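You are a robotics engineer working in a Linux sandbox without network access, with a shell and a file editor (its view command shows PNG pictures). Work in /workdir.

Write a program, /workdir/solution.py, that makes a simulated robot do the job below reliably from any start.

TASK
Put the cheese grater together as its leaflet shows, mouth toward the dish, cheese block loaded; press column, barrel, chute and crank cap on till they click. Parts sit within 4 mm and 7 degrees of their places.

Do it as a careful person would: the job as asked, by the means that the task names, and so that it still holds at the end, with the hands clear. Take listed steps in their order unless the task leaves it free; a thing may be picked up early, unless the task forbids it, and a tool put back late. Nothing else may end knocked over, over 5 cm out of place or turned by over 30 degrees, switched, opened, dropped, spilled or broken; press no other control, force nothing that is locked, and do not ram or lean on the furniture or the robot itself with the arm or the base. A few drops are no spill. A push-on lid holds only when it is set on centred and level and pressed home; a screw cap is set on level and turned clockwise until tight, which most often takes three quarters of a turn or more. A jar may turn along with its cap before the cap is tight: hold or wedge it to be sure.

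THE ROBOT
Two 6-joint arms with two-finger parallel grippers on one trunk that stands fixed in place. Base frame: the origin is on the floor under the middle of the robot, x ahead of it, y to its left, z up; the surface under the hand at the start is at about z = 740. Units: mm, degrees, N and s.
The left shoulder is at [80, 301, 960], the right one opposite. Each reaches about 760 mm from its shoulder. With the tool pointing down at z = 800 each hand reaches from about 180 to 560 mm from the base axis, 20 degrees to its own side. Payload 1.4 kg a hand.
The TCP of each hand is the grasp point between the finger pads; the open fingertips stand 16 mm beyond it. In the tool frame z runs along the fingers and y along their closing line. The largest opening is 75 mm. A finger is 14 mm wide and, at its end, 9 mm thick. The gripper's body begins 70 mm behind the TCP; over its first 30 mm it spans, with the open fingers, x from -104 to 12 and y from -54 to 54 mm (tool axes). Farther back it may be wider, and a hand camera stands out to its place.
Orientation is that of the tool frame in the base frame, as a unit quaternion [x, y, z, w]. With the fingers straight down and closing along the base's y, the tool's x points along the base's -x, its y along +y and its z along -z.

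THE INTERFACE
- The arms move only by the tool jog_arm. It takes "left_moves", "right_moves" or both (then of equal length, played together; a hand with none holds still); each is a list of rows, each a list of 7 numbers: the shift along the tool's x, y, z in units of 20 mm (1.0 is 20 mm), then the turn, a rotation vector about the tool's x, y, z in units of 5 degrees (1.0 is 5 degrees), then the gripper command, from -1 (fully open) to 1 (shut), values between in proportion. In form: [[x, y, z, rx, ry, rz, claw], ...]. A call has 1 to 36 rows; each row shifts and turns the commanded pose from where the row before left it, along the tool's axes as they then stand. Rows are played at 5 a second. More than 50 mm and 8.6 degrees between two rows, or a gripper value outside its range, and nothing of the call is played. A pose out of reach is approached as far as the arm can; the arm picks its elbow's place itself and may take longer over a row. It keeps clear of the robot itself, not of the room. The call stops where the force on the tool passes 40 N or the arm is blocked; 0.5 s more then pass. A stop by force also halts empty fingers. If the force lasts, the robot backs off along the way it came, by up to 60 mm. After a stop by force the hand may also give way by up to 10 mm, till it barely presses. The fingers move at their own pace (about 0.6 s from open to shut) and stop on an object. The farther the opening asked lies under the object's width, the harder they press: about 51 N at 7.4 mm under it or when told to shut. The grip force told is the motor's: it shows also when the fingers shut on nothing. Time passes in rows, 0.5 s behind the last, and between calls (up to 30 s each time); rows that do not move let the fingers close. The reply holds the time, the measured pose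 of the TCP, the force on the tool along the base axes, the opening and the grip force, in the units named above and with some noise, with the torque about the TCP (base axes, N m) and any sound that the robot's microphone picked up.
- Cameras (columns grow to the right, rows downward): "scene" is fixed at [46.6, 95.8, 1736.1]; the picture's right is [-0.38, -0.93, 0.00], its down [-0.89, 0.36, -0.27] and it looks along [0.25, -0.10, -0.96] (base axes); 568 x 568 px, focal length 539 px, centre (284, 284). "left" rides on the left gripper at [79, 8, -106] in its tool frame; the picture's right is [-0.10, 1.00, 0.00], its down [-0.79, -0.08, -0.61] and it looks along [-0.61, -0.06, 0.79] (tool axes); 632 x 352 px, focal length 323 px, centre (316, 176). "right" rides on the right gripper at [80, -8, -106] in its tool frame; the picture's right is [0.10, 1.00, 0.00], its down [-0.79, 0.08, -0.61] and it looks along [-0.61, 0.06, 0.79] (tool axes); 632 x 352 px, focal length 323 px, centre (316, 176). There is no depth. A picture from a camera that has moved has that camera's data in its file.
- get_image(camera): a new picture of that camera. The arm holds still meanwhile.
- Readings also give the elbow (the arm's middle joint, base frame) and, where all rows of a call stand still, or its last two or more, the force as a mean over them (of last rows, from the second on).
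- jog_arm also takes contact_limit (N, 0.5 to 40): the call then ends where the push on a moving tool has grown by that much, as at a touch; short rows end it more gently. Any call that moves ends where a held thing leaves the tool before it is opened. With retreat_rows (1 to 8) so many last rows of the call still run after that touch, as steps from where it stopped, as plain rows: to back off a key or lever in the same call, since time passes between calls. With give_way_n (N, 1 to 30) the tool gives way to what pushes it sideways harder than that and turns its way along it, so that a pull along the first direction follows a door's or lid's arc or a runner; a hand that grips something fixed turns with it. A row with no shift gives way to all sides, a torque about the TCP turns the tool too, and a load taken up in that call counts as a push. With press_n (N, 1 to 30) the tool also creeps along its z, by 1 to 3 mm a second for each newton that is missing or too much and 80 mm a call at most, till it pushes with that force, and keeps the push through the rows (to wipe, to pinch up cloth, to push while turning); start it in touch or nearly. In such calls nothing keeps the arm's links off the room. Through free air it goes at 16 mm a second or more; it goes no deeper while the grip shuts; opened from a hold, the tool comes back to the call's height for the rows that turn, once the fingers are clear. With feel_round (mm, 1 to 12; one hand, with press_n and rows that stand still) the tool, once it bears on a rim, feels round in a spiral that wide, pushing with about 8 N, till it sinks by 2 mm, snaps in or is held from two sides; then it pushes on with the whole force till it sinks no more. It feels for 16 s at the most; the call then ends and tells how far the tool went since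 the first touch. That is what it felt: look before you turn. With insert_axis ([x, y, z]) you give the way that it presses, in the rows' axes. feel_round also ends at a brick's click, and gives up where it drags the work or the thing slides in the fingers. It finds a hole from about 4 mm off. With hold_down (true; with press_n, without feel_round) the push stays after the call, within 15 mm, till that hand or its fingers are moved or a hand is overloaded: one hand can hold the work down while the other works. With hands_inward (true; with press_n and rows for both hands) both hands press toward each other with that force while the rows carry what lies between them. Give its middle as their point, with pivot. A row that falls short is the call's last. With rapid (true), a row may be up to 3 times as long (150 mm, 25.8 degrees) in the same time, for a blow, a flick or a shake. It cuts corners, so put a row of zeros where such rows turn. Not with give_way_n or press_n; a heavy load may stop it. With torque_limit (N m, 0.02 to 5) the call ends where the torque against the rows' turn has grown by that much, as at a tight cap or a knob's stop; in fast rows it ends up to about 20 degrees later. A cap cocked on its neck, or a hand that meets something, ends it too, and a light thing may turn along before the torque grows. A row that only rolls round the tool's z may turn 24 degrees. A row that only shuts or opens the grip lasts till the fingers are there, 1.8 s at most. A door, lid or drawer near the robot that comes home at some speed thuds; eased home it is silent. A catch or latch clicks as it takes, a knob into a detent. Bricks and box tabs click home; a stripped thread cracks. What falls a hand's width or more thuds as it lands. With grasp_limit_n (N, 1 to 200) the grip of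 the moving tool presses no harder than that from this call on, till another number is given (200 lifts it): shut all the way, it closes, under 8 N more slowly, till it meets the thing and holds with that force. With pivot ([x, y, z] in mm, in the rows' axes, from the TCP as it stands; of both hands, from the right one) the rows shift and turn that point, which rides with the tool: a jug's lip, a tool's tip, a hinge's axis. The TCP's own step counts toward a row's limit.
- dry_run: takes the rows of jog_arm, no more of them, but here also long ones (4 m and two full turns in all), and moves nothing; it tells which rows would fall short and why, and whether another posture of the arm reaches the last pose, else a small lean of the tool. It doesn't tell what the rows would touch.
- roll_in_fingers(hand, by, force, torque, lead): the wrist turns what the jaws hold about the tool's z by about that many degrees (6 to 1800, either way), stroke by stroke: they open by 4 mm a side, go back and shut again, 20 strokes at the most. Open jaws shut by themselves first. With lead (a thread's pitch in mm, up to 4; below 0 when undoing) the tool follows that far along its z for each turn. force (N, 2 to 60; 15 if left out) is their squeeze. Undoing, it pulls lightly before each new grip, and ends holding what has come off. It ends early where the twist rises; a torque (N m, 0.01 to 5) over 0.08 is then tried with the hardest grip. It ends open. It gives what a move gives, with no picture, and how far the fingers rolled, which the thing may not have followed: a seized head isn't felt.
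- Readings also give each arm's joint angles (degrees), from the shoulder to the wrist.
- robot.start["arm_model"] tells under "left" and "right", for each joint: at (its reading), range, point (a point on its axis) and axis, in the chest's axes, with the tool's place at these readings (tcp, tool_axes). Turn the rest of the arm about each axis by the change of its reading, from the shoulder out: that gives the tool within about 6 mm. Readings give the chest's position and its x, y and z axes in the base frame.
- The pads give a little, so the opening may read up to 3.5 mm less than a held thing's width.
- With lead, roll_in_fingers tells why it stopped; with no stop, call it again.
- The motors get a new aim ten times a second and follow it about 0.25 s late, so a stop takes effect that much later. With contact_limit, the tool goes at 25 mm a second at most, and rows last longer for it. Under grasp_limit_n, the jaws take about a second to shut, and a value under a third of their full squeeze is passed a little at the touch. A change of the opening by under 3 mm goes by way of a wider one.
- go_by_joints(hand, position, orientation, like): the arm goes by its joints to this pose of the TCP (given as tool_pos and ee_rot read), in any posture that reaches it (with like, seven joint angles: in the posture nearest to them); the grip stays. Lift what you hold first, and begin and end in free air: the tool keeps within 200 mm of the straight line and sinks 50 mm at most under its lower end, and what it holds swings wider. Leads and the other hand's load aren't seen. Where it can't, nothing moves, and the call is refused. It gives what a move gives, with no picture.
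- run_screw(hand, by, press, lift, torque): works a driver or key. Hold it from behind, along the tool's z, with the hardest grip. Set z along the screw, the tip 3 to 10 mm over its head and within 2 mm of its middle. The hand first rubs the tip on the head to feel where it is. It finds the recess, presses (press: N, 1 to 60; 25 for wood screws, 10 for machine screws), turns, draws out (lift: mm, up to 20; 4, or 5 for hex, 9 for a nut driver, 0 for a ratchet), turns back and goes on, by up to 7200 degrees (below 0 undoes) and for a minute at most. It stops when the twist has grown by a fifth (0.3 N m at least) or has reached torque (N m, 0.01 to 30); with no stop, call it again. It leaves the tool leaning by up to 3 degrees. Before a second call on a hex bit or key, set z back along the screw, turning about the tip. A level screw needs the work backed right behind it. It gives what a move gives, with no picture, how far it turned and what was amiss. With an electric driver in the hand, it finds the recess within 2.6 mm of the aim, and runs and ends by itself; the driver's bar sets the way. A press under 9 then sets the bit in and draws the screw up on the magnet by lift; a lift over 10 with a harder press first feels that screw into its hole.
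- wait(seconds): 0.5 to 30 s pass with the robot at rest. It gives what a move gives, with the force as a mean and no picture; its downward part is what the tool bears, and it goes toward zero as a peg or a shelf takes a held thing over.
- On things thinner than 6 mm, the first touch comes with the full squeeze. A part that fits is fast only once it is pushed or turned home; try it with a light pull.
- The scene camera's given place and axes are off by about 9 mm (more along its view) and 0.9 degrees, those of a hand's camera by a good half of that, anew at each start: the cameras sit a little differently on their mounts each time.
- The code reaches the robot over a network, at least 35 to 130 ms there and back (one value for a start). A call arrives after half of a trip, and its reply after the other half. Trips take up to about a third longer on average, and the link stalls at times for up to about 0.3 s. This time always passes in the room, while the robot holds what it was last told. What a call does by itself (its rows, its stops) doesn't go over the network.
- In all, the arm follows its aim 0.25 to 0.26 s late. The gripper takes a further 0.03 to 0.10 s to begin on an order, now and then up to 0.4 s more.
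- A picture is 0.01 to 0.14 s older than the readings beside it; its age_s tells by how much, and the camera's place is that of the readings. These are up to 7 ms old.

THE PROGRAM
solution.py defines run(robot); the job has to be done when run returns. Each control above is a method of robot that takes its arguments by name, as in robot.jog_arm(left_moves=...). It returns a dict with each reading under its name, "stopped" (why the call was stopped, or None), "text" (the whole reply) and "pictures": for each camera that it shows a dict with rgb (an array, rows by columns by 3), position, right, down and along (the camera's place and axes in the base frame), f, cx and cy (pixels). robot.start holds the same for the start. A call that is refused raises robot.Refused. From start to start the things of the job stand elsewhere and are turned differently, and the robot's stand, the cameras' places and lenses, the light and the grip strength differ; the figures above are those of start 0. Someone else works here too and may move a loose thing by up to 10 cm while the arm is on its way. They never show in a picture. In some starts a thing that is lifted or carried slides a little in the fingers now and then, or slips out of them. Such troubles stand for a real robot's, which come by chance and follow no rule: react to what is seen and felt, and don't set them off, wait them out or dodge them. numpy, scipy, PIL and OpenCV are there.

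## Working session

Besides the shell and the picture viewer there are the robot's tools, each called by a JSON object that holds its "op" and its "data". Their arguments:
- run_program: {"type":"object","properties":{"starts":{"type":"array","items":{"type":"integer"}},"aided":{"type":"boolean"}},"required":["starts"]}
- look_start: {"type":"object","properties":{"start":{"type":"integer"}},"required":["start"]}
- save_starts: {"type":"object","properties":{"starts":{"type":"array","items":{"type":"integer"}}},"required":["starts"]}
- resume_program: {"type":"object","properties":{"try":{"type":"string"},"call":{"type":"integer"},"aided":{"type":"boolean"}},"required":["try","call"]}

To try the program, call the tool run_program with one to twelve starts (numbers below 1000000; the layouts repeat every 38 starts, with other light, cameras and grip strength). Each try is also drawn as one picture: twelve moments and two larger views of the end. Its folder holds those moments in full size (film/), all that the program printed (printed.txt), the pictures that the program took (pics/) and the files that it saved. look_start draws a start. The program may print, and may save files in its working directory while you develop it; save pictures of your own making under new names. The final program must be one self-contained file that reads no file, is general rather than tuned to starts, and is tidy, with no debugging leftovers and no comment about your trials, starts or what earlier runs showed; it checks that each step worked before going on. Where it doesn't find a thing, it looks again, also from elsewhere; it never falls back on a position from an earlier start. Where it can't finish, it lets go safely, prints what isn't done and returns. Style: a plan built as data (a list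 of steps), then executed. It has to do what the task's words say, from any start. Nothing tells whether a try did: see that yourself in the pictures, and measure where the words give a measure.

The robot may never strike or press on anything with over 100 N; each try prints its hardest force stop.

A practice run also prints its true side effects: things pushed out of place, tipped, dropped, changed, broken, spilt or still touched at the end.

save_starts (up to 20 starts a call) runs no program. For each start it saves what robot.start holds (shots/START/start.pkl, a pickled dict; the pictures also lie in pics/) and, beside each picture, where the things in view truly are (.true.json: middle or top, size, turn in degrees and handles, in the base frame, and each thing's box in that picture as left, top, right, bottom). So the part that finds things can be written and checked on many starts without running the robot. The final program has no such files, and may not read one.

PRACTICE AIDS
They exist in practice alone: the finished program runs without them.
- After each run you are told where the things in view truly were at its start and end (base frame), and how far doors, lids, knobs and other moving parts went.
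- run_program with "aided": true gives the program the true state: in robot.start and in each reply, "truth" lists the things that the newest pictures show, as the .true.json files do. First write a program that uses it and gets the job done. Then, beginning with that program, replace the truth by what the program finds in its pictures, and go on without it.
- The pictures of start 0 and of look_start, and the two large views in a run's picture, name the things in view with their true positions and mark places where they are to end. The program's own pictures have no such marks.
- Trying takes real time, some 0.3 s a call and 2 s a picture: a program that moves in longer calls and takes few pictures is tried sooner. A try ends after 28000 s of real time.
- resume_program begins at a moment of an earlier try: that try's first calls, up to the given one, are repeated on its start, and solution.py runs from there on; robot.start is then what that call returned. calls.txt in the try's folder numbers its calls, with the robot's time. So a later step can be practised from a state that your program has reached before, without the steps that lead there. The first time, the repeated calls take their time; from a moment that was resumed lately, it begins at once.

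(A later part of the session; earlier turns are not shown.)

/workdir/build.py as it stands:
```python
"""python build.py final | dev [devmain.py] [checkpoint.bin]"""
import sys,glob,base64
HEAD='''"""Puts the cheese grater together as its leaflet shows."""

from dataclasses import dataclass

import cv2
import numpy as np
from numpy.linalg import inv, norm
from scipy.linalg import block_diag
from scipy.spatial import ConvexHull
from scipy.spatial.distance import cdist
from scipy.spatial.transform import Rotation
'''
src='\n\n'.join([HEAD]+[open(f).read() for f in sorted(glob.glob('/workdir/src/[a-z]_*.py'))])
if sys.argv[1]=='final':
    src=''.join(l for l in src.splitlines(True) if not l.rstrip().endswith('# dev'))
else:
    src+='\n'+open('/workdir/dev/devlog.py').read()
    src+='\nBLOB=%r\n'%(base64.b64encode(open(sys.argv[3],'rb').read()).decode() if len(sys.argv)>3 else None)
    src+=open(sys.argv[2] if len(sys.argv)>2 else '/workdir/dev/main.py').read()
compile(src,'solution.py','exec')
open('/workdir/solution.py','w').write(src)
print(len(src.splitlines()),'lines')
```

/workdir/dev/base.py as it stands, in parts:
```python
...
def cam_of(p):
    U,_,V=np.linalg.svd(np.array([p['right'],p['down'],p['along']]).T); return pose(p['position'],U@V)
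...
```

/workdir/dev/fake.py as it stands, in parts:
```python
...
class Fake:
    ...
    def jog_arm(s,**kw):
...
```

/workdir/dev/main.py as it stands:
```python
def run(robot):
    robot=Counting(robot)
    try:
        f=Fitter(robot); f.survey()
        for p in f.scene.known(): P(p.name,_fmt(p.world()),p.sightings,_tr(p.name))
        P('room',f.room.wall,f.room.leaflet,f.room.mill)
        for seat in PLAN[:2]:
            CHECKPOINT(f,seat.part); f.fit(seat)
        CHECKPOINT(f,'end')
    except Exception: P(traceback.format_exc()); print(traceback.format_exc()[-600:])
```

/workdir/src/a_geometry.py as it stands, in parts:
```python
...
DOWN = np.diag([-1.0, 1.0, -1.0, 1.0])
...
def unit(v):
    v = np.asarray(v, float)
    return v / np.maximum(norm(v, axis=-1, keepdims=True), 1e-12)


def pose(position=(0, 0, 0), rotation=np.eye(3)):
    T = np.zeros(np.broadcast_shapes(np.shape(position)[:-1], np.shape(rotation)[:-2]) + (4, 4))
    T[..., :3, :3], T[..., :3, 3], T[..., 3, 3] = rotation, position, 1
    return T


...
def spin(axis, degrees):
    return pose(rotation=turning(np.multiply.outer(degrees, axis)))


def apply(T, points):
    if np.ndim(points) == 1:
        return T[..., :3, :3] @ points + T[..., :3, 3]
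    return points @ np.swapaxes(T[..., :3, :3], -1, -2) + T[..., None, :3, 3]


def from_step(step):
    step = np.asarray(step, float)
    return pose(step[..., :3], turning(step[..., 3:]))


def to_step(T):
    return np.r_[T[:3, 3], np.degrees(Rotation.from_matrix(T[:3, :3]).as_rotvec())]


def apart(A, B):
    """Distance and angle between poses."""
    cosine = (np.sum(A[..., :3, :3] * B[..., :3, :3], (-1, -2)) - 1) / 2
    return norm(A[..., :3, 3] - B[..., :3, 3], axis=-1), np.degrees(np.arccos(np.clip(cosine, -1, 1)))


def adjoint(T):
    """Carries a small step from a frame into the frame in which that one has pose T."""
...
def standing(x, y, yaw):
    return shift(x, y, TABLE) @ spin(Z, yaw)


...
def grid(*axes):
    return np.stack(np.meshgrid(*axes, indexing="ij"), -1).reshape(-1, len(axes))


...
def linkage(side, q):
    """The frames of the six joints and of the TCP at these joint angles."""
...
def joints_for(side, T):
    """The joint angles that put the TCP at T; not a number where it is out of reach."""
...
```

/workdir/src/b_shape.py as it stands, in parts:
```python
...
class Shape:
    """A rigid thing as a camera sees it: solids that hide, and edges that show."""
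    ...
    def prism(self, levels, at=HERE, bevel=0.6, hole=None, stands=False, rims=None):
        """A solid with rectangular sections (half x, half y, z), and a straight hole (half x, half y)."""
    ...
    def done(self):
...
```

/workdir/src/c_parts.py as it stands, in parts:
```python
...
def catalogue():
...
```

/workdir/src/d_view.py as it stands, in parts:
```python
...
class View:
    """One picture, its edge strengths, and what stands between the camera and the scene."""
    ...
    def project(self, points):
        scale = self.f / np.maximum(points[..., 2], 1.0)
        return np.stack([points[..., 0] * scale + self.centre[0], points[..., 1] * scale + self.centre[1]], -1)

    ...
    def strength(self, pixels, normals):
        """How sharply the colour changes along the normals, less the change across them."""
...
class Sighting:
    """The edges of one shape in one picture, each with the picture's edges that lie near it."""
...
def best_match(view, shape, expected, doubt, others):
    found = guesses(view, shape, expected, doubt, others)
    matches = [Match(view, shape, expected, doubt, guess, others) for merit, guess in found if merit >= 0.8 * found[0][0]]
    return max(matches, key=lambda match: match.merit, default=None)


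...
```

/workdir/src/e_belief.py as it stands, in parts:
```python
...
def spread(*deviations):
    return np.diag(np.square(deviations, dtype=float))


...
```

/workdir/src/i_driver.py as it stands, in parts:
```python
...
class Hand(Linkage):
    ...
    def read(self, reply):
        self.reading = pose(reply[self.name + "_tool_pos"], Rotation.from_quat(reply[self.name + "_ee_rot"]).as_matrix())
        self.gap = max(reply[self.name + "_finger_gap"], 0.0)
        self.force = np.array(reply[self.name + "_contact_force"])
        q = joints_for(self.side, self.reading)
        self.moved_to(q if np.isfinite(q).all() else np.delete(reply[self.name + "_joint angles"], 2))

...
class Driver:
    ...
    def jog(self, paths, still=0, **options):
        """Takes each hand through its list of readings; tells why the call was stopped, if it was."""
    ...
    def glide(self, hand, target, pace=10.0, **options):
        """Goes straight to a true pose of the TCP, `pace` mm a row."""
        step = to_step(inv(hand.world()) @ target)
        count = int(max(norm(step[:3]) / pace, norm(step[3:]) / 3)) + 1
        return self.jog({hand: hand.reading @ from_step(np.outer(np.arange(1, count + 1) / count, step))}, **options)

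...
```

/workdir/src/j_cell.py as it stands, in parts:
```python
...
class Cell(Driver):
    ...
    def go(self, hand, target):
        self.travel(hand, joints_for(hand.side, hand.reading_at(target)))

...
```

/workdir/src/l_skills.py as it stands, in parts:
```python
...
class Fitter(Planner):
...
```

```bash
cd /workdir; L=runs/009_start0/log.txt; grep -v ' jog' $L | cut -c1-260 | head -70; grep -A48 'CHOOSE column' $L | cut -c1-220
```

```text
[2 1s] fingers left 0.86 [  79.9    9.  -107.7]
[5 4s] fingers left 0.61 [  77.7    4.5 -110. ]
[8 6s] fingers left 0.6 [  77.     4.3 -109.5]
[10 7s] fingers right 0.89 [  80.1   -7.5 -106.1]
[13 10s] fingers right 0.64 [ 73.1  -4.7 -94.4]
[16 12s] fingers right 0.61 [ 72.4  -4.6 -93.9]
[20 18s] LOOK r foot:0.77/297/22 barrel:0.76/346/4 dish:0.78/306/1 pusher:0.87/139/2 chute:0.81/237/1 column:0.68/252/1 cheese:0.80/117/1 crank:0.71/137/1 cap:0.83/60/0 | miss [] lost ['hopper', 'drum']
[23 26s] LOOK r barrel:0.81/372/4 crank:0.74/202/2 dish:0.75/210/1 pusher:0.80/153/1 foot:0.71/71/0 drum:0.63/360/1 | miss [] lost ['hopper']
[26 29s] LOOK r barrel:0.80/370/1 drum:0.58/363/2 dish:0.72/309/2 cap:0.84/60/0 pusher:0.72/42/5 | miss [] lost ['hopper']
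[29 33s] LOOK r drum:0.59/360/0 foot:0.82/297/1 column:0.70/251/1 crank:0.77/211/2 pusher:0.77/189/2 dish:0.76/136/0 cap:0.84/48/0 chute:0.95/26/0 | miss [] lost ['hopper']
[33 40s] LOOK l barrel:0.75/366/6 dish:0.72/319/5 drum:0.62/105/2 cap:0.87/59/2 column:0.64/44/2 | miss [] lost ['hopper']
[36 44s] LOOK l barrel:0.74/339/1 cap:0.87/59/1 | miss [] lost ['hopper']
[39 48s] LOOK l drum:0.64/374/5 barrel:0.76/230/3 crank:0.54/22/1 | miss [] lost ['hopper']
[42 52s] LOOK l barrel:0.76/360/1 dish:0.83/294/3 chute:0.69/220/1 crank:0.69/205/1 pusher:0.78/192/3 foot:0.76/186/9 cheese:0.82/65/2 drum:0.57/105/0 | miss [] lost ['hopper']
[45 55s] LOOK l barrel:0.72/362/1 foot:0.72/286/2 chute:0.76/237/5 dish:0.58/177/0 column:0.67/178/1 cheese:0.82/82/0 cap:0.87/60/2 crank:0.73/38/0 | miss [] lost ['hopper']
[49 62s] LOOK r drum:0.50/358/0 barrel:0.80/354/0 dish:0.77/303/1 foot:0.81/294/14 chute:0.77/233/1 crank:0.73/207/0 cheese:0.81/117/0 hopper:0.67/242/1 | miss [] lost []
[52 66s] LOOK r barrel:0.79/379/0 drum:0.62/361/1 dish:0.78/259/0 crank:0.77/211/1 pusher:0.75/171/2 foot:0.61/71/2 cap:0.82/52/0 | miss [] lost []
[55 69s] LOOK r barrel:0.78/373/1 drum:0.58/363/1 pusher:0.66/191/1 dish:0.78/66/2 | miss [] lost []
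[58 74s] LOOK r drum:0.60/365/1 column:0.71/250/1 foot:0.82/219/1 crank:0.73/209/1 dish:0.67/30/0 | miss [] lost []
[62 82s] LOOK l dish:0.75/288/2 drum:0.67/277/1 barrel:0.71/171/0 foot:0.72/71/4 column:0.72/44/1 | miss [] lost []
[65 87s] LOOK l dish:0.87/288/1 barrel:0.73/169/3 crank:0.72/94/0 foot:0.64/87/1 drum:0.56/73/0 cap:0.78/47/1 | miss [] lost []
[68 91s] LOOK l drum:0.61/372/2 barrel:0.76/153/2 | miss [] lost []
[71 94s] LOOK l barrel:0.76/384/4 dish:0.71/318/4 drum:0.56/267/0 crank:0.77/199/1 pusher:0.66/129/1 foot:0.87/64/0 cap:0.86/60/0 | miss [] lost []
[74 99s] LOOK l barrel:0.76/302/1 foot:0.77/251/2 chute:0.71/237/0 dish:0.71/178/1 column:0.65/175/1 cap:0.87/31/0 | miss [] lost []
[78 106s] LOOK r foot:0.78/362/1 drum:0.58/361/1 dish:0.74/309/0 hopper:0.62/242/4 chute:0.75/237/0 crank:0.71/210/0 cheese:0.74/117/2 barrel:0.85/101/0 | miss [] lost []
[78 106s] foot [265.6  97.8 740.2] yaw -90 tilt 0 13 truth@78 [272.0, 101.0, 758.0] yaw -90.0 tilt 0 z [740.0, 776.0]
[78 106s] hopper [ 327.  -283.8  740. ] yaw -2 tilt 0 2 
[78 106s] barrel [510.6 298.5 740.1] yaw -96 tilt 0 17 truth@78 [518.0, 299.0, 783.0] yaw -96.0 tilt 0 z [740.0, 826.0]
[78 106s] drum [511.5  72.5 739.9] yaw 2 tilt 0 15 truth@78 [517.0, 74.0, 788.0] yaw -111.0 tilt 0 z [740.0, 836.0]
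[78 106s] dish [383.9 173.7 739.9] yaw -4 tilt 0 16 truth@78 [391.0, 176.0, 757.0] yaw 102.0 tilt 0 z [740.0, 775.0]
[78 106s] pusher [ 514.  -132.   740.1] yaw 16 tilt 0 8 truth@78 [517.0, -130.0, 771.0] yaw 15.0 tilt 0 z [740.0, 802.0]
[78 106s] chute [288.7 -92.  740. ] yaw 164 tilt 0 7 truth@78 [293.0, -88.0, 761.0] yaw 164.0 tilt 0 z [740.0, 783.0]
[78 106s] column [246.1 235.  740. ] yaw 77 tilt 0 7 truth@78 [254.0, 239.0, 774.0] yaw 165.0 tilt 0 z [740.0, 809.0]
[78 106s] cheese [ 306.7 -159.2  740. ] yaw 78 tilt 0 5 truth@78 [311.0, -155.0, 758.0] yaw 77.0 tilt 0 z [740.0, 776.0]
[78 106s] crank [408.6  -3.6 740. ] yaw 148 tilt 0 12 truth@78 [414.0, -1.0, 759.0] yaw 148.0 tilt 0 z [740.0, 778.0]
[78 106s] cap [400.7 349.1 739.9] yaw 0 tilt 0 10 truth@78 [410.0, 351.0, 747.0] yaw 65.0 tilt 0 z [740.0, 755.0]
[78 106s] room 422.3246685675465 608.2555839019659 -368.827608744689
[78 106s] CHECKPOINT dish
[78 106s] CHOOSE dish [383.9 173.7 739.9] yaw -4 tilt 0 truth@78 [391.0, 176.0, 757.0] yaw 102.0 tilt 0 z [740.0, 775.0] take 37 end 37 direct 37 stops 0 score 37
[83 116s] LOOK l foot:0.64/392/6 dish:0.74/292/4 hopper:0.71/202/3 drum:0.49/158/1 crank:0.77/156/1 chute:0.70/157/1 barrel:0.67/112/2 cheese:0.81/41/0 pusher:0.76/22/0 | miss [] lost []
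[88 120s] LOOK l foot:0.60/392/5 hopper:0.76/346/6 dish:0.72/275/2 chute:0.77/156/2 crank:0.79/112/1 drum:0.50/93/0 cheese:0.84/40/0 pusher:0.82/49/1 barrel:0.82/28/0 | miss [] lost []
[100 131s] LOOK l foot:0.64/332/3 dish:0.73/213/5 hopper:0.75/202/2 chute:0.72/136/2 drum:0.61/116/1 cheese:0.80/42/0 | miss [] lost []
[100 131s]    held [  16.5  -23.2   37.4  -73.8 -139.3   38.5]
[103 135s] LOOK l foot:0.74/218/2 dish:0.68/212/1 crank:0.74/202/1 pusher:0.84/121/2 | miss [] lost []
[103 135s]    held [  16.6  -23.2   37.   -73.8 -139.4   38.4]
[108 138s] LOOK l foot:0.76/233/1 dish:0.67/213/4 crank:0.71/201/0 pusher:0.89/75/1 | miss [] lost []
[108 138s]    held [  17.1  -22.7   36.4  -73.7 -139.2   38.6]
[119 149s] PRESS 4 [-0.4  0.2 -0.1  0.1  0.2 -0.1] F [0.2 0.6 7.2] heard 
[126 155s] LOOK l foot:0.75/292/4 dish:0.78/259/2 crank:0.70/204/6 pusher:0.70/155/1 hopper:0.65/156/7 chute:0.62/147/1 drum:0.58/97/1 | miss [] lost []
[126 155s] SEATED dish [ 0.1  0.4  0.3 -0.2 -0.2  0. ] truth@126 [271.0, 136.0, 770.0] yaw 74.0 tilt 0 z [753.0, 788.0] | truth@126 [272.0, 101.0, 758.0] yaw -90.0 tilt 0 z [740.0, 776.0]
[126 155s] CHECKPOINT column
[126 155s] CHOOSE column [244.8 235.3 740. ] yaw 77 tilt 0 truth@126 [254.0, 239.0, 774.0] yaw 165.0 tilt 0 z [740.0, 809.0] take 35 end 37 direct 34 stops 0 score 34
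[130 164s] LOOK l column:0.59/167/3 barrel:0.77/116/3 foot:0.82/92/1 | miss [] lost []
[135 168s] LOOK l column:0.63/158/0 foot:0.84/98/0 barrel:0.80/66/1 | miss [] lost []
[153 184s] LOOK l foot:0.80/113/0 column:0.57/107/1 barrel:0.78/104/1 dish:0.75/28/0 | miss [] lost []
[153 184s]    held [-10.3   0.1  36.7  -0.1 165.   -0.4]
[156 192s] LOOK l foot:0.89/131/3 crank:0.73/197/0 column:0.68/105/1 dish:0.71/74/7 chute:0.50/75/1 | miss [] lost []
[156 192s]    held [-10.7   0.3  37.1  -0.3 164.8  -0.4]
[161 195s] LOOK l foot:0.91/98/1 crank:0.74/198/4 column:0.75/105/0 dish:0.71/89/4 pusher:0.84/20/1 | miss [] lost []
[161 195s]    held [-10.5   0.4  37.4   0.1 165.1  -0.4]
[172 206s] PRESS 4 [ 0.  -0.   8.3 -0.1 -0.1 -0.2] F [-1.3  1.9  1.8] heard 
[173 208s]    text: heard: snap
[173 208s] PRESS 8 [-0.2  0.5 -1.  -0.2  0.  -0.2] F [ 1.1 -2.9  9.3] heard 
[174 210s] PRESS 15 [-0.3 -0.  -1.5 -0.2  0.  -0.4] F [ 3.3 -6.1 15.2] heard 
[175 212s] PRESS 22 [-1.9 -0.6 -3.4 -0.1  0.3 -0.4] F [ 4.4 -8.4 22.2] heard 
[176 214s] PRESS 30 [-3.4 -1.4 -6.  -0.1  0.8 -0.5] F [ 4.4 -8.5 29.9] heard 
[183 221s] LOOK l foot:0.94/115/2 column:0.79/157/1 crank:0.74/165/0 dish:0.87/32/1 | miss [] lost []
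[183 221s] SEATED column [-0.1  0.7  1.9 -0.1 -0.3 -0.1] truth@183 [272.0, 56.0, 793.0] yaw 0.0 tilt 0 z [758.0, 827.0] | truth@183 [272.0, 101.0, 758.0] yaw -90.0 tilt 0 z [740.0, 776.0]
[183 221s] CHECKPOINT end
[126 155s] CHOOSE column [244.8 235.3 740. ] yaw 77 tilt 0 truth@126 [254.0, 239.0, 774.0] yaw 165.0 tilt 0 z [740.0, 809.0] take 35 end 37 direct 34 stops 0 score 34
[127 157s]  jog l 3 sum [ 0.  0.  0.  0. -0.  0.] at [307.6 164.2 830.9] F [ 0.9  0.3 -1.6] gap 56.3  
[128 164s]  jog l 29 sum [  52.9   13.1  -22.   -19.3   -7.1 -160.5] at [247.9 249.1 833.5] F [0.5 0.2 1. ] gap 56.3  
[129 164s]  jog l 1 sum [-0. -0.  0.  0.  0.  0.] at [247.9 249.1 833.4] F [-0.2 -0.3  1.7] gap 56.3  
[130 164s] LOOK l column:0.59/167/3 barrel:0.77/116/3 foot:0.82/92/1 | miss [] lost []
[131 166s]  jog l 2 sum [-0.8 -0.3 11.  -0.1 -0.1 -0.3] at [245.5 245.9 823.5] F [-0.1  0.6  1.1] gap 56.3  
[132 167s]  jog l 2 sum [-1.1 -1.4 11.6 -0.  -0.2  0.1] at [245.9 243.9 811.1] F [-1.4 -0.3  1.8] gap 56.3  
[133 168s]  jog l 2 sum [-0.5 -0.9 10.2  0.1 -0.2 -0.5] at [246.7 242.2 801.6] F [0.3 1.6 1.1] gap 56.3  
[134 168s]  jog l 1 sum [-0.  0.  0. -0.  0.  0.] at [247.5 242.2 801.3] F [0.3 0.7 1.1] gap 56.3  
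[135 168s] LOOK l column:0.63/158/0 foot:0.84/98/0 barrel:0.80/66/1 | miss [] lost []
[136 170s]  jog l 1 sum [ 0.2  0.1  4.8 -0.   0.   0.1] at [246.2 239.5 797.2] F [-1.2  0.6  1.5] gap 56.3  
[137 170s]  jog l 1 sum [-1.4 -0.   5.1  0.2  0.1  0.1] at [245.6 239.6 792.2] F [-0.2 -0.2  2. ] gap 56.3  
[138 171s]  jog l 1 sum [ 0.  -0.5  5.1 -0.   0.1  0.2] at [245.8 238.6 787.1] F [0.2 0.4 2.6] gap 56.3  
[139 172s]  jog l 1 sum [ 0.6  0.   4.8 -0.1  0.1  0. ] at [244.9 238.6 782.2] F [-1.3  0.9  0.7] gap 56.3  
[140 173s]  jog l 1 sum [ 1.9 -0.7  4.9 -0.2  0.2  0.1] at [244.9 235.8 777.1] F [-1.2  0.3  1.1] gap 56.3  
[141 173s]  jog l 1 sum [ 0.5 -0.1 -0.8 -0.   0.2 -0. ] at [245.6 235.9 776.3] F [-2.7  0.5  0.9] gap 56.3  
[142 174s]  jog l 1 sum [ 1.   0.6 -1.5  0.1  0.2 -0. ] at [246.3 235.6 777.2] F [ 1.7  1.1 -1.8] gap 56.3  
[143 175s]  jog l 1 sum [ 0.6  1.4 -0.6 -0.1  0.3 -0. ] at [246.  236.2 778.2] F [ 1.1 -0.1 -1.4] gap 56.3  
[144 176s]  jog l 1 sum [ 0.9  0.9  0.4 -0.2  0.2  0.2] at [243.7 235.4 777.7] F [ 1.4  0.  -0.6] gap 56.3  
[145 177s]  jog l 1 sum [-0.3 -1.1 -0.4 -0.  -0.   0.1] at [246.3 234.8 778.9] F [-1.3 -0.6 -0.3] gap 56.3  
[146 177s]  jog l 1 sum [-0.6  1.6  0.8 -0.1 -0.  -0.1] at [243.6 235.2 778.4] F [0.9 0.6 0.4] gap 56.3  
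[147 178s]  jog l 1 sum [-0.7 -1.2  0.2  0.1 -0.2  0.1] at [243.4 235.1 778.1] F [-2.2 -0.3  1.6] gap 56.3  
[148 179s]  jog l 1 sum [-0.7 -1.3 -0.1  0.2 -0.2  0.2] at [243.9 235.  778. ] F [0.1 0.4 0.3] gap 56.3  
[149 180s]  jog l 1 sum [-0.7 -0.8 -0.2  0.1 -0.1  0. ] at [246.2 235.2 777.9] F [-2.5  0.1  1.5] gap 56.3  
[150 181s]  jog l 3 sum [ 0.  0.  0. -0. -0. -0.] at [246.5 235.4 777.9] F [3.  1.2 1.7] gap 33.3 {'grasp_limit_n': 200} 
[151 183s]  jog l 5 sum [ 11.6  -0.1 -43.5   0.   -0.    0. ] at [250.1 236.4 821.1] F [-0.3  0.5 -2.8] gap 33.3  
[152 184s]  jog l 1 sum [ 0.  0.  0.  0. -0. -0.] at [249.9 236.6 822.6] F [-2.5 -0.6 -1.5] gap 33.3  
[153 184s] LOOK l foot:0.80/113/0 column:0.57/107/1 barrel:0.78/104/1 dish:0.75/28/0 | miss [] lost []
[153 184s]    held [-10.3   0.1  36.7  -0.1 165.   -0.4]
[154 191s]  jog l 30 sum [ -40.1 -136.   -26.2  -29.    -0.2  163.9] at [261.2  50.2 840.7] F [-1.7  3.7 -0.7] gap 33.3  
[155 192s]  jog l 1 sum [ 0.  0.  0. -0. -0.  0.] at [261.2  50.3 840.8] F [-2.   3.9  0. ] gap 33.3  
[156 192s] LOOK l foot:0.89/131/3 crank:0.73/197/0 column:0.68/105/1 dish:0.71/74/7 chute:0.50/75/1 | miss [] lost []
[156 192s]    held [-10.7   0.3  37.1  -0.3 164.8  -0.4]
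[157 193s]  jog l 1 sum [-0.1  0.9  6.4 -0.1  0.5  0.1] at [261.4  53.  836.8] F [0.1 1.2 1.1] gap 33.3  
[158 194s]  jog l 1 sum [-2.4  2.5  7.2 -0.5  0.  -0.1] at [263.3  52.7 830.2] F [-0.4 -0.2  1.1] gap 33.3  
[159 194s]  jog l 1 sum [-0.7  1.5  7.2 -0.4  0.4  0.3] at [264.2  54.7 822.2] F [-0.7  0.1  0.3] gap 33.3  
[160 195s]  jog l 1 sum [-0.  0.  0. -0.  0. -0.] at [265.4  54.2 821.7] F [ 0.  -0.1  1.1] gap 33.3  
[161 195s] LOOK l foot:0.91/98/1 crank:0.74/198/4 column:0.75/105/0 dish:0.71/89/4 pusher:0.84/20/1 | miss [] lost []
[161 195s]    held [-10.5   0.4  37.4   0.1 165.1  -0.4]
[162 196s]  jog l 1 sum [-0.5 -0.3  3.8  0.3  0.2 -0. ] at [265.   53.6 819.1] F [-1.1  0.9  1. ] gap 33.3  
[163 197s]  jog l 1 sum [ 0.  -0.4  0.9  0.3  0.1 -0.1] at [265.4  54.  816.8] F [-2.6  2.9  0.5] gap 33.3  
[164 198s]  jog l 1 sum [ 0.2 -0.8 -1.4  0.1 -0.2  0. ] at [264.8  53.6 817.1] F [ 1.2  0.1 -0.9] gap 33.3  
[165 199s]  jog l 1 sum [ 0.5 -0.2 -1.   0.1 -0.2 -0.1] at [264.9  53.7 817.3] F [ 2.2 -2.4 -1.1] gap 33.3  
[166 200s]  jog l 1 sum [ 0.4 -0.3 -0.8  0.1 -0.2 -0.1] at [264.4  55.7 817.4] F [ 2.7 -4.9 -1.7] gap 33.3  
[167 200s]  jog l 1 sum [-1.5  0.2 -1.3  0.  -0.3  0. ] at [264.4  55.1 818. ] F [-0.4  0.3 -2.2] gap 33.3  
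[168 201s]  jog l 1 sum [-1.1  0.2 -0.5  0.  -0.1  0. ] at [265.5  53.7 818.6] F [-1.4  0.7 -1.8] gap 33.3  
[169 202s]  jog l 1 sum [ 0.1 -0.9  0.4  0.1  0.   0.2] at [265.9  52.8 819. ] F [ 0.7 -0.7 -1.9] gap 33.3  
[170 203s]  jog l 1 sum [ 0.8 -1.3  1.   0.2  0.2  0. ] at [263.2  55.2 818.4] F [ 0.2 -1.7 -2.6] gap 33.3  
[171 204s]  jog l 1 sum [-1.4  1.4 -0.2 -0.1 -0.2 -0.1] at [265.3  53.  819.1] F [-1.6  2.6 -1.1] gap 33.3  
```

```bash
cd /workdir; cat > dev/m_settle.py <<'E'
def run(robot):
    f=Fitter(robot); h=f.hands[0]; rng=np.random.default_rng(1)
    globals()['LOG']=lambda *a:None
    def shaken(target,amps,sign=np.array([1,-1,1,-1,1,1.])):
        q=joints_for(h.side,target); w=np.array([.5,.6,.7,1,1,1])*sign
        return list(linkage(h.side,q+np.outer(amps,w))[-1])
    V={'g1':lambda T:[T,T],
       'dith':lambda T:shaken(T,[1,-1,.8,-.65,.5,-.35,.2,0,0]),
       'slow':lambda T:shaken(T,[.7,.7,-.55,-.55,.4,.4,-.25,-.25,.1,0,0]),
       'ret':lambda T:shaken(T,[.8,.8,.6,.4,.2,0,0]),
       'half':lambda T:[h.reading@from_step(.5*to_step(inv(h.reading)@T))]*2}
    base=pose((380,150,900))@spin(Z,-30)@spin(Y,-20)@DOWN
    f.go(h,pose((380,150,950))@DOWN); f.glide(h,base)
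    for name,v in V.items():
        E=[]
        for trial in range(4):
            T=base@from_step(rng.normal(size=6)*(4,4,4,1,1,1)); f.jog({h:[T]}); e=[]
            for it in range(5):
                d,a=apart(h.reading,T); e.append(d); f.jog({h:v(T)})
            e.append(apart(h.reading,T)[0]); e.append(apart(h.reading,T)[1]); E.append(e)
        print(name,np.round(E,2).tolist())
E
python build.py dev dev/m_settle.py
```

```text
1585 lines
```

{"op": "run_program", "data": {"starts": [3], "aided": true}}

```text
start 3: the program ran to its end; ended at 209 s after 122 calls; force stops 0; side effects: none; picture: runs/010_start3/film.png
truly, at the start (base frame, mm): grater foot middle [306.0, 130.0, 758.0], turned -94.0 degrees; cheese dish middle [389.0, 303.0, 757.0], turned 7.0 degrees; grater drum middle [428.0, 64.0, 788.0], turned -79.0 degrees; grater crank middle [458.0, -80.0, 759.0], turned -74.0 degrees; cheese block middle [492.0, 253.0, 758.0], turned 75.0 degrees; cheese pusher middle [369.0, -12.0, 771.0], turned 41.0 degrees; grater column middle [218.0, 189.0, 774.0], turned -90.0 degrees; grater barrel middle [509.0, 396.0, 783.0], turned -175.0 degrees; crank cap middle [428.0, 207.0, 747.0], turned -48.0 degrees; feed chute middle [295.0, -71.0, 761.0], turned 173.0 degrees; cast iron pot middle [335.0, -435.0, 778.0], turned -90.0 degrees; mill hopper middle [365.0, -230.0, 770.0], turned 0.0 degrees; cross bar middle [530.0, -410.0, 751.0], turned -180.0 degrees; sieve disc middle [300.0, -615.0, 751.0], turned 90.0 degrees; mill paddle middle [435.0, -620.0, 786.0], turned 120.0 degrees; mill crank middle [535.0, -591.0, 760.0], turned -90.0 degrees
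truly, at the end (base frame, mm): grater foot middle [306.0, 130.0, 758.0], turned -94.0 degrees; cheese dish middle [389.0, 303.0, 757.0], turned 7.0 degrees; grater drum middle [428.0, 64.0, 788.0], turned -79.0 degrees; grater crank middle [458.0, -80.0, 759.0], turned -74.0 degrees; cheese block middle [492.0, 253.0, 758.0], turned 75.0 degrees; cheese pusher middle [369.0, -12.0, 771.0], turned 41.0 degrees; grater column middle [218.0, 189.0, 774.0], turned -90.0 degrees; grater barrel middle [509.0, 396.0, 783.0], turned -175.0 degrees; crank cap middle [428.0, 207.0, 747.0], turned -48.0 degrees; feed chute middle [295.0, -71.0, 761.0], turned 173.0 degrees; cast iron pot middle [335.0, -435.0, 778.0], turned -90.0 degrees; mill hopper middle [365.0, -230.0, 770.0], turned 0.0 degrees; cross bar middle [530.0, -410.0, 751.0], turned -180.0 degrees; cheese grater leaflet middle [694.0, 121.0, 873.0], turned -89.0 degrees; sieve disc middle [300.0, -615.0, 751.0], turned 90.0 degrees; mill paddle middle [435.0, -620.0, 786.0], turned 120.0 degrees
g1 [[2.13, 4.77, 0.57, 1.57, 1.12, 0.79, 0.27], [1.31, 2.88, 2.01, 0.7, 0.71, 4.11, 1.08], [2.39, 1.33, 1.24, 1.26, 1.02, 1.99, 0.34], [4.48, 0.9, 1.49, 0.56, 0.68, 2.05, 0.5]]
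dith [[1.63, 1.06, 2.39, 0.78, 0.73, 2.19, 0.13], [3.42, 0.97, 2.42, 0.97, 3.14, 3.95, 0.66], [2.56, 2.42, 1.26, 0.64, 0.98, 1.59, 0.28], [3.3, 2.65, 4.49, 1.81, 0.72, 1.45, 0.38]]
slow [[2.61, 2.19, 0.78, 2.09, 0.27, 1.16, 0.26], [5.1, 4.07, 1.91, 1.24, 1.13, 0.48, 0.14], [4.04, 3.95, 0.51, 1.17, 1.12, 1.02, 0.23], [1.91, 1.65, 1.2, 1.18, 1.16, 1.09, 0.14]]
ret [[3.99, 3.61, 1.82, 0.69, 0.9, 2.77, 0.48], [2.73, 3.49, 1.47, 1.0, 0.82, 1.33, 0.38], [0.66, 1.23, 0.34, 1.27, 0.89, 0.58, 0.14], [1.83, 0.8, 0.85, 1.32, 1.59, 2.4, 0.47]]
half [[1.44, 2.48, 2.05, 1.79, 1.38, 0.57, 0.12], [3.11, 0.57, 1.42, 1.52, 2.78, 1.89, 0.32], [2.68, 2.08, 1.01, 0.67, 0.75, 0.72, 0.32], [4.68, 3.21, 1.95, 1.57, 1.43, 2.21, 0.47]]
```

```bash
cd /workdir; cat > dev/m_settle.py <<'E'
def run(robot):
    f=Fitter(robot); h=f.hands[0]; rng=np.random.default_rng(1)
    globals()['LOG']=lambda *a:None
    base=pose((380,150,900))@spin(Z,-30)@spin(Y,-20)@DOWN
    f.go(h,pose((380,150,950))@DOWN); f.glide(h,base)
    f.jog({h:[]},still=2); aim=[h.reading]; q0=h.q.copy(); log=[]
    def to(qs):
        path=[aim[0]]+[linkage(1,q0+q)[-1] for q in qs]; aim[0]=path[-1]
        r=robot.jog_arm(left_moves=[[*map(float,to_step(inv(a)@b)/f.ROW),-1] for a,b in zip(path,path[1:])]); h.read(r)
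        log.append(np.r_[qs[-1],h.q-q0,h.force]); return r
    r=to([np.zeros(6)]); open('text.txt','w').write(r['text'])
    for _ in range(4): to([np.zeros(6)])
    for j in (0,1,3):
        for k in list(range(1,9))+list(range(7,-9,-1))+[0]: to([np.eye(6)[j]*k*(.1 if j<2 else .25)])
    for _ in range(10):
        to([rng.normal(size=6)*.8,np.zeros(6)])
    np.save('log.npy',log)
E
python build.py dev dev/m_settle.py
```

```text
1581 lines
```

{"op": "run_program", "data": {"starts": [3], "aided": true}}

```text
start 3: the program ran to its end; ended at 84 s after 93 calls; force stops 0; side effects: none; picture: runs/011_start3/film.png
truly, at the start (base frame, mm): grater foot middle [306.0, 130.0, 758.0], turned -94.0 degrees; cheese dish middle [389.0, 303.0, 757.0], turned 7.0 degrees; grater drum middle [428.0, 64.0, 788.0], turned -79.0 degrees; grater crank middle [458.0, -80.0, 759.0], turned -74.0 degrees; cheese block middle [492.0, 253.0, 758.0], turned 75.0 degrees; cheese pusher middle [369.0, -12.0, 771.0], turned 41.0 degrees; grater column middle [218.0, 189.0, 774.0], turned -90.0 degrees; grater barrel middle [509.0, 396.0, 783.0], turned -175.0 degrees; crank cap middle [428.0, 207.0, 747.0], turned -48.0 degrees; feed chute middle [295.0, -71.0, 761.0], turned 173.0 degrees; cast iron pot middle [335.0, -435.0, 778.0], turned -90.0 degrees; mill hopper middle [365.0, -230.0, 770.0], turned 0.0 degrees; cross bar middle [530.0, -410.0, 751.0], turned -180.0 degrees; sieve disc middle [300.0, -615.0, 751.0], turned 90.0 degrees; mill paddle middle [435.0, -620.0, 786.0], turned 120.0 degrees; mill crank middle [535.0, -591.0, 760.0], turned -90.0 degrees
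truly, at the end (base frame, mm): grater foot middle [306.0, 130.0, 758.0], turned -94.0 degrees; cheese dish middle [389.0, 303.0, 757.0], turned 7.0 degrees; grater drum middle [428.0, 64.0, 788.0], turned -79.0 degrees; grater crank middle [458.0, -80.0, 759.0], turned -74.0 degrees; cheese block middle [492.0, 253.0, 758.0], turned 75.0 degrees; cheese pusher middle [369.0, -12.0, 771.0], turned 41.0 degrees; grater column middle [218.0, 189.0, 774.0], turned -90.0 degrees; grater barrel middle [509.0, 396.0, 783.0], turned -175.0 degrees; crank cap middle [428.0, 207.0, 747.0], turned -48.0 degrees; feed chute middle [295.0, -71.0, 761.0], turned 173.0 degrees; cast iron pot middle [335.0, -435.0, 778.0], turned -90.0 degrees; mill hopper middle [365.0, -230.0, 770.0], turned 0.0 degrees; cross bar middle [530.0, -410.0, 751.0], turned -180.0 degrees; cheese grater leaflet middle [694.0, 121.0, 873.0], turned -89.0 degrees; sieve disc middle [300.0, -615.0, 751.0], turned 90.0 degrees; mill paddle middle [435.0, -620.0, 786.0], turned 120.0 degrees
```

```bash
cd /workdir; head -c 900 runs/011_start3/text.txt; echo; rm -f view/a.png; python -c "
import numpy as np,cv2
L=np.load('runs/011_start3/log.npy'); im=np.full((900,1000,3),255,np.uint8)
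for j in range(6):
    s=60 if j<3 else 30
    for col,c in ((j,(0,0,255)),(6+j,(0,0,0))):
        p=np.c_[10+np.arange(len(L))*10.8,75+150*j-L[:,col]*s].astype(np.int32); cv2.polylines(im,[p],False,c,1)
        for q in p: cv2.circle(im,tuple(map(int,q)),2,c,-1)
cv2.imwrite('view/a.png',im)"
```

```text
time_s: 8.0
left_tool_pos: [378.4, 151.3, 897.2]
left_ee_rot: [0.245, 0.955, -0.039, 0.16]
left_contact_force: [3.1, -2.2, 0.4]
left_mean force: [3.47, -1.38, 0.16]
left_wrist_torque: [0.03, 0.04, 0.08]
left_finger_gap: 75.0
left_grasp_force: 0.1
left_joint angles: [25.0, 12.2, 0.0, 109.9, 39.0, 88.9, -3.6]
left_elbow: [127.4, 268.4, 1217.3]
right_tool_pos: [308.1, -367.3, 958.2]
right_ee_rot: [0.005, 1.0, -0.003, -0.004]
right_contact_force: [0.0, 0.2, -0.4]
right_mean force: [0.2, -0.14, 0.44]
right_wrist_torque: [-0.02, 0.01, 0.0]
right_finger_gap: 74.9
right_grasp_force: 0.0
right_joint angles: [-12.8, 6.7, 0.0, 102.6, 71.2, 90.5, -12.2]
right_elbow: [108.2, -312.6, 1221.1]
left joints allow a turn about the tool's z of: [120.0, -130.0]
chest position: [0.0, -0.1, 960.1]
chest axes: [[1.0, 0.0, 0.0], [0.0, 1.0, 0.0], [0.0, 0.0, 1.0]]
```

View /workdir/view/a.png

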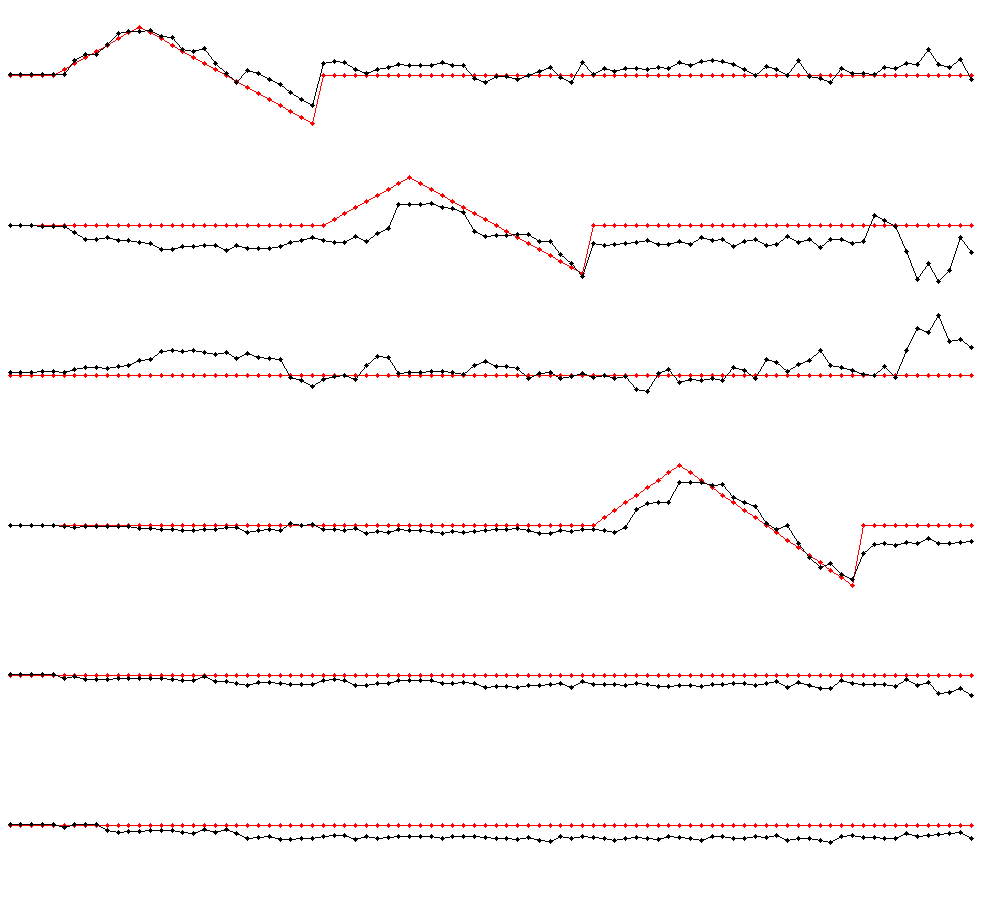

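```bash
cd /workdir
grep -A8 'PRESS 30' runs/009_start0/log.txt | cut -c1-200; export OMP_NUM_THREADS=1 OPENBLAS_NUM_THREADS=1; cat > dev/sq.py <<'E'
from base import *
S=catalogue(); drum=S['drum']
def square(h=4.0,sp=0.8):
    s=Shape(); s.SPACING=sp; s.prism([(h,h,76.3),(h,h,85)],bevel=0.3,stands=True); return s.done()
sq=square(); tiles=[]
for f in sorted(glob.glob('/workdir/runs/005_start0/pics/*t.png')+glob.glob('/workdir/runs/009_start0/pics/*t.png')):
    p=json.load(open(f[:-3]+'json')); p=p.get('camera',p) if isinstance(p.get('camera'),dict) else p
    try: cam=cam_of(p)
    except Exception as e: print(p); break
    T=standing(517,74,-111); at=inv(cam)@T; c=apply(at,np.array([0,0,80.]))
    if c[2]<30 or norm(c)>300 or abs(c[0]/c[2])>.85 or abs(c[1]/c[2])>.45: continue
    v=View(cv2.imread(f)[:,:,::-1],p['f'],(p['cx']-.5,p['cy']-.5))
    into=adjoint(inv(at)); m=best_match(v,drum,at,into@spread(8,8,8,3,3,3)@into.T+spread(3,3,3,1,1,.1),[])
    if m is None or m.support<.5: continue
    base=m.seen_at; base=base@spin(Z,-to_step(inv(at)@base)[5])
    rolls=np.arange(-45,45,3); sc=[]
    for r in rolls:
        A=base@spin(Z,r); s=Sighting(v,sq,A,[(drum,A)],reach=0)
        off=np.c_[grid((-.4,0,.4),(-.4,0,.4)),np.zeros(9)]
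        P=apply(A,s.points)[None]+off[:,None]; st=v.strength(v.project(P),s.normals)
        sc.append((st/(st+.04)).mean(1).max())
    sc=np.array(sc); print(f[-27:],f'd {norm(c):.0f} el {np.degrees(np.arccos(-unit(c)@base[:3,2])):.0f} sup {m.support:.2f} roll {rolls[sc.argmax()]} max {sc.max():.2f} min {sc.min():.2f} med {np.median(sc):.2f}')
    u=v.project(apply(base,np.array([0,0,82.]))); tiles.append(cv2.resize(cv2.getRectSubPix(v.rgb[:,:,::-1].copy(),(60,60),tuple(map(float,u))),(200,200),interpolation=cv2.INTER_CUBIC))
tiles=(tiles+[tiles[0]*0]*18)[:18]; cv2.imwrite('/workdir/view/a.png',np.vstack([np.hstack(tiles[k:k+6]) for k in (0,6,12)]))
E
cd dev; rm -f ../view/a.png; python sq.py
```

```text
[176 214s] PRESS 30 [-3.4 -1.4 -6.  -0.1  0.8 -0.5] F [ 4.4 -8.5 29.9] heard 
[177 216s]  jog l 3 sum [ 0.  0.  0. -0.  0.  0.] at [263.7  55.3 776.4] F [0.4 0.6 2.7] gap 48.1  
[178 217s]  jog l 2 sum [  0.    0.  -13.8   0.    0.   -0. ] at [265.3  50.7 784.2] F [ 0.  -0.4 -3.1] gap 48.1  
[179 218s]  jog l 2 sum [  2.3  -1.5 -18.7   0.1   0.2  -0.1] at [265.5  48.6 802.8] F [-0.2 -0.4 -2.3] gap 48.1  
[180 219s]  jog l 2 sum [ -0.5  -1.6 -14.    0.1   0.1  -0.2] at [264.2  44.4 815.9] F [ 1.  -0.1 -2.4] gap 48.1  
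[181 220s]  jog l 2 sum [  0.1  -0.3 -13.9  -0.   -0.1  -0.4] at [265.7  38.9 830.6] F [ 1.  -0.2 -1.5] gap 48.1  
[182 221s]  jog l 1 sum [ 0.  0.  0.  0.  0. -0.] at [265.   39.3 830.8] F [ 1.2 -1.8 -2. ] gap 48.1  
[183 221s] LOOK l foot:0.94/115/2 column:0.79/157/1 crank:0.74/165/0 dish:0.87/32/1 | miss [] lost []
[183 221s] SEATED column [-0.1  0.7  1.9 -0.1 -0.3 -0.1] truth@183 [272.0, 56.0, 793.0] yaw 0.0 tilt 0 z [758.0, 827.0] | truth@183 [272.0, 101.0, 758.0] yaw -90.0 tilt 0 z [740.0, 776.0]
05_start0/pics/063_left.png d 300 el 73 sup 0.53 roll -9 max 0.55 min 0.25 med 0.34
05_start0/pics/073_left.png d 182 el 45 sup 0.58 roll -3 max 0.36 min 0.08 med 0.16
05_start0/pics/078_left.png d 210 el 65 sup 0.55 roll -3 max 0.52 min 0.14 med 0.26
5_start0/pics/084_right.png d 205 el 68 sup 0.57 roll -9 max 0.33 min 0.15 med 0.25
05_start0/pics/095_left.png d 241 el 59 sup 0.51 roll -6 max 0.25 min 0.13 med 0.20
05_start0/pics/100_left.png d 215 el 63 sup 0.52 roll 6 max 0.38 min 0.16 med 0.20
05_start0/pics/104_left.png d 250 el 78 sup 0.59 roll 12 max 0.59 min 0.20 med 0.29
5_start0/pics/119_right.png d 270 el 71 sup 0.51 roll -6 max 0.34 min 0.23 med 0.26
5_start0/pics/153_right.png d 282 el 73 sup 0.63 roll -3 max 0.54 min 0.22 med 0.25
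9_start0/pics/065_right.png d 289 el 54 sup 0.58 roll 0 max 0.36 min 0.15 med 0.24
09_start0/pics/081_left.png d 294 el 47 sup 0.62 roll 0 max 0.40 min 0.21 med 0.32
```

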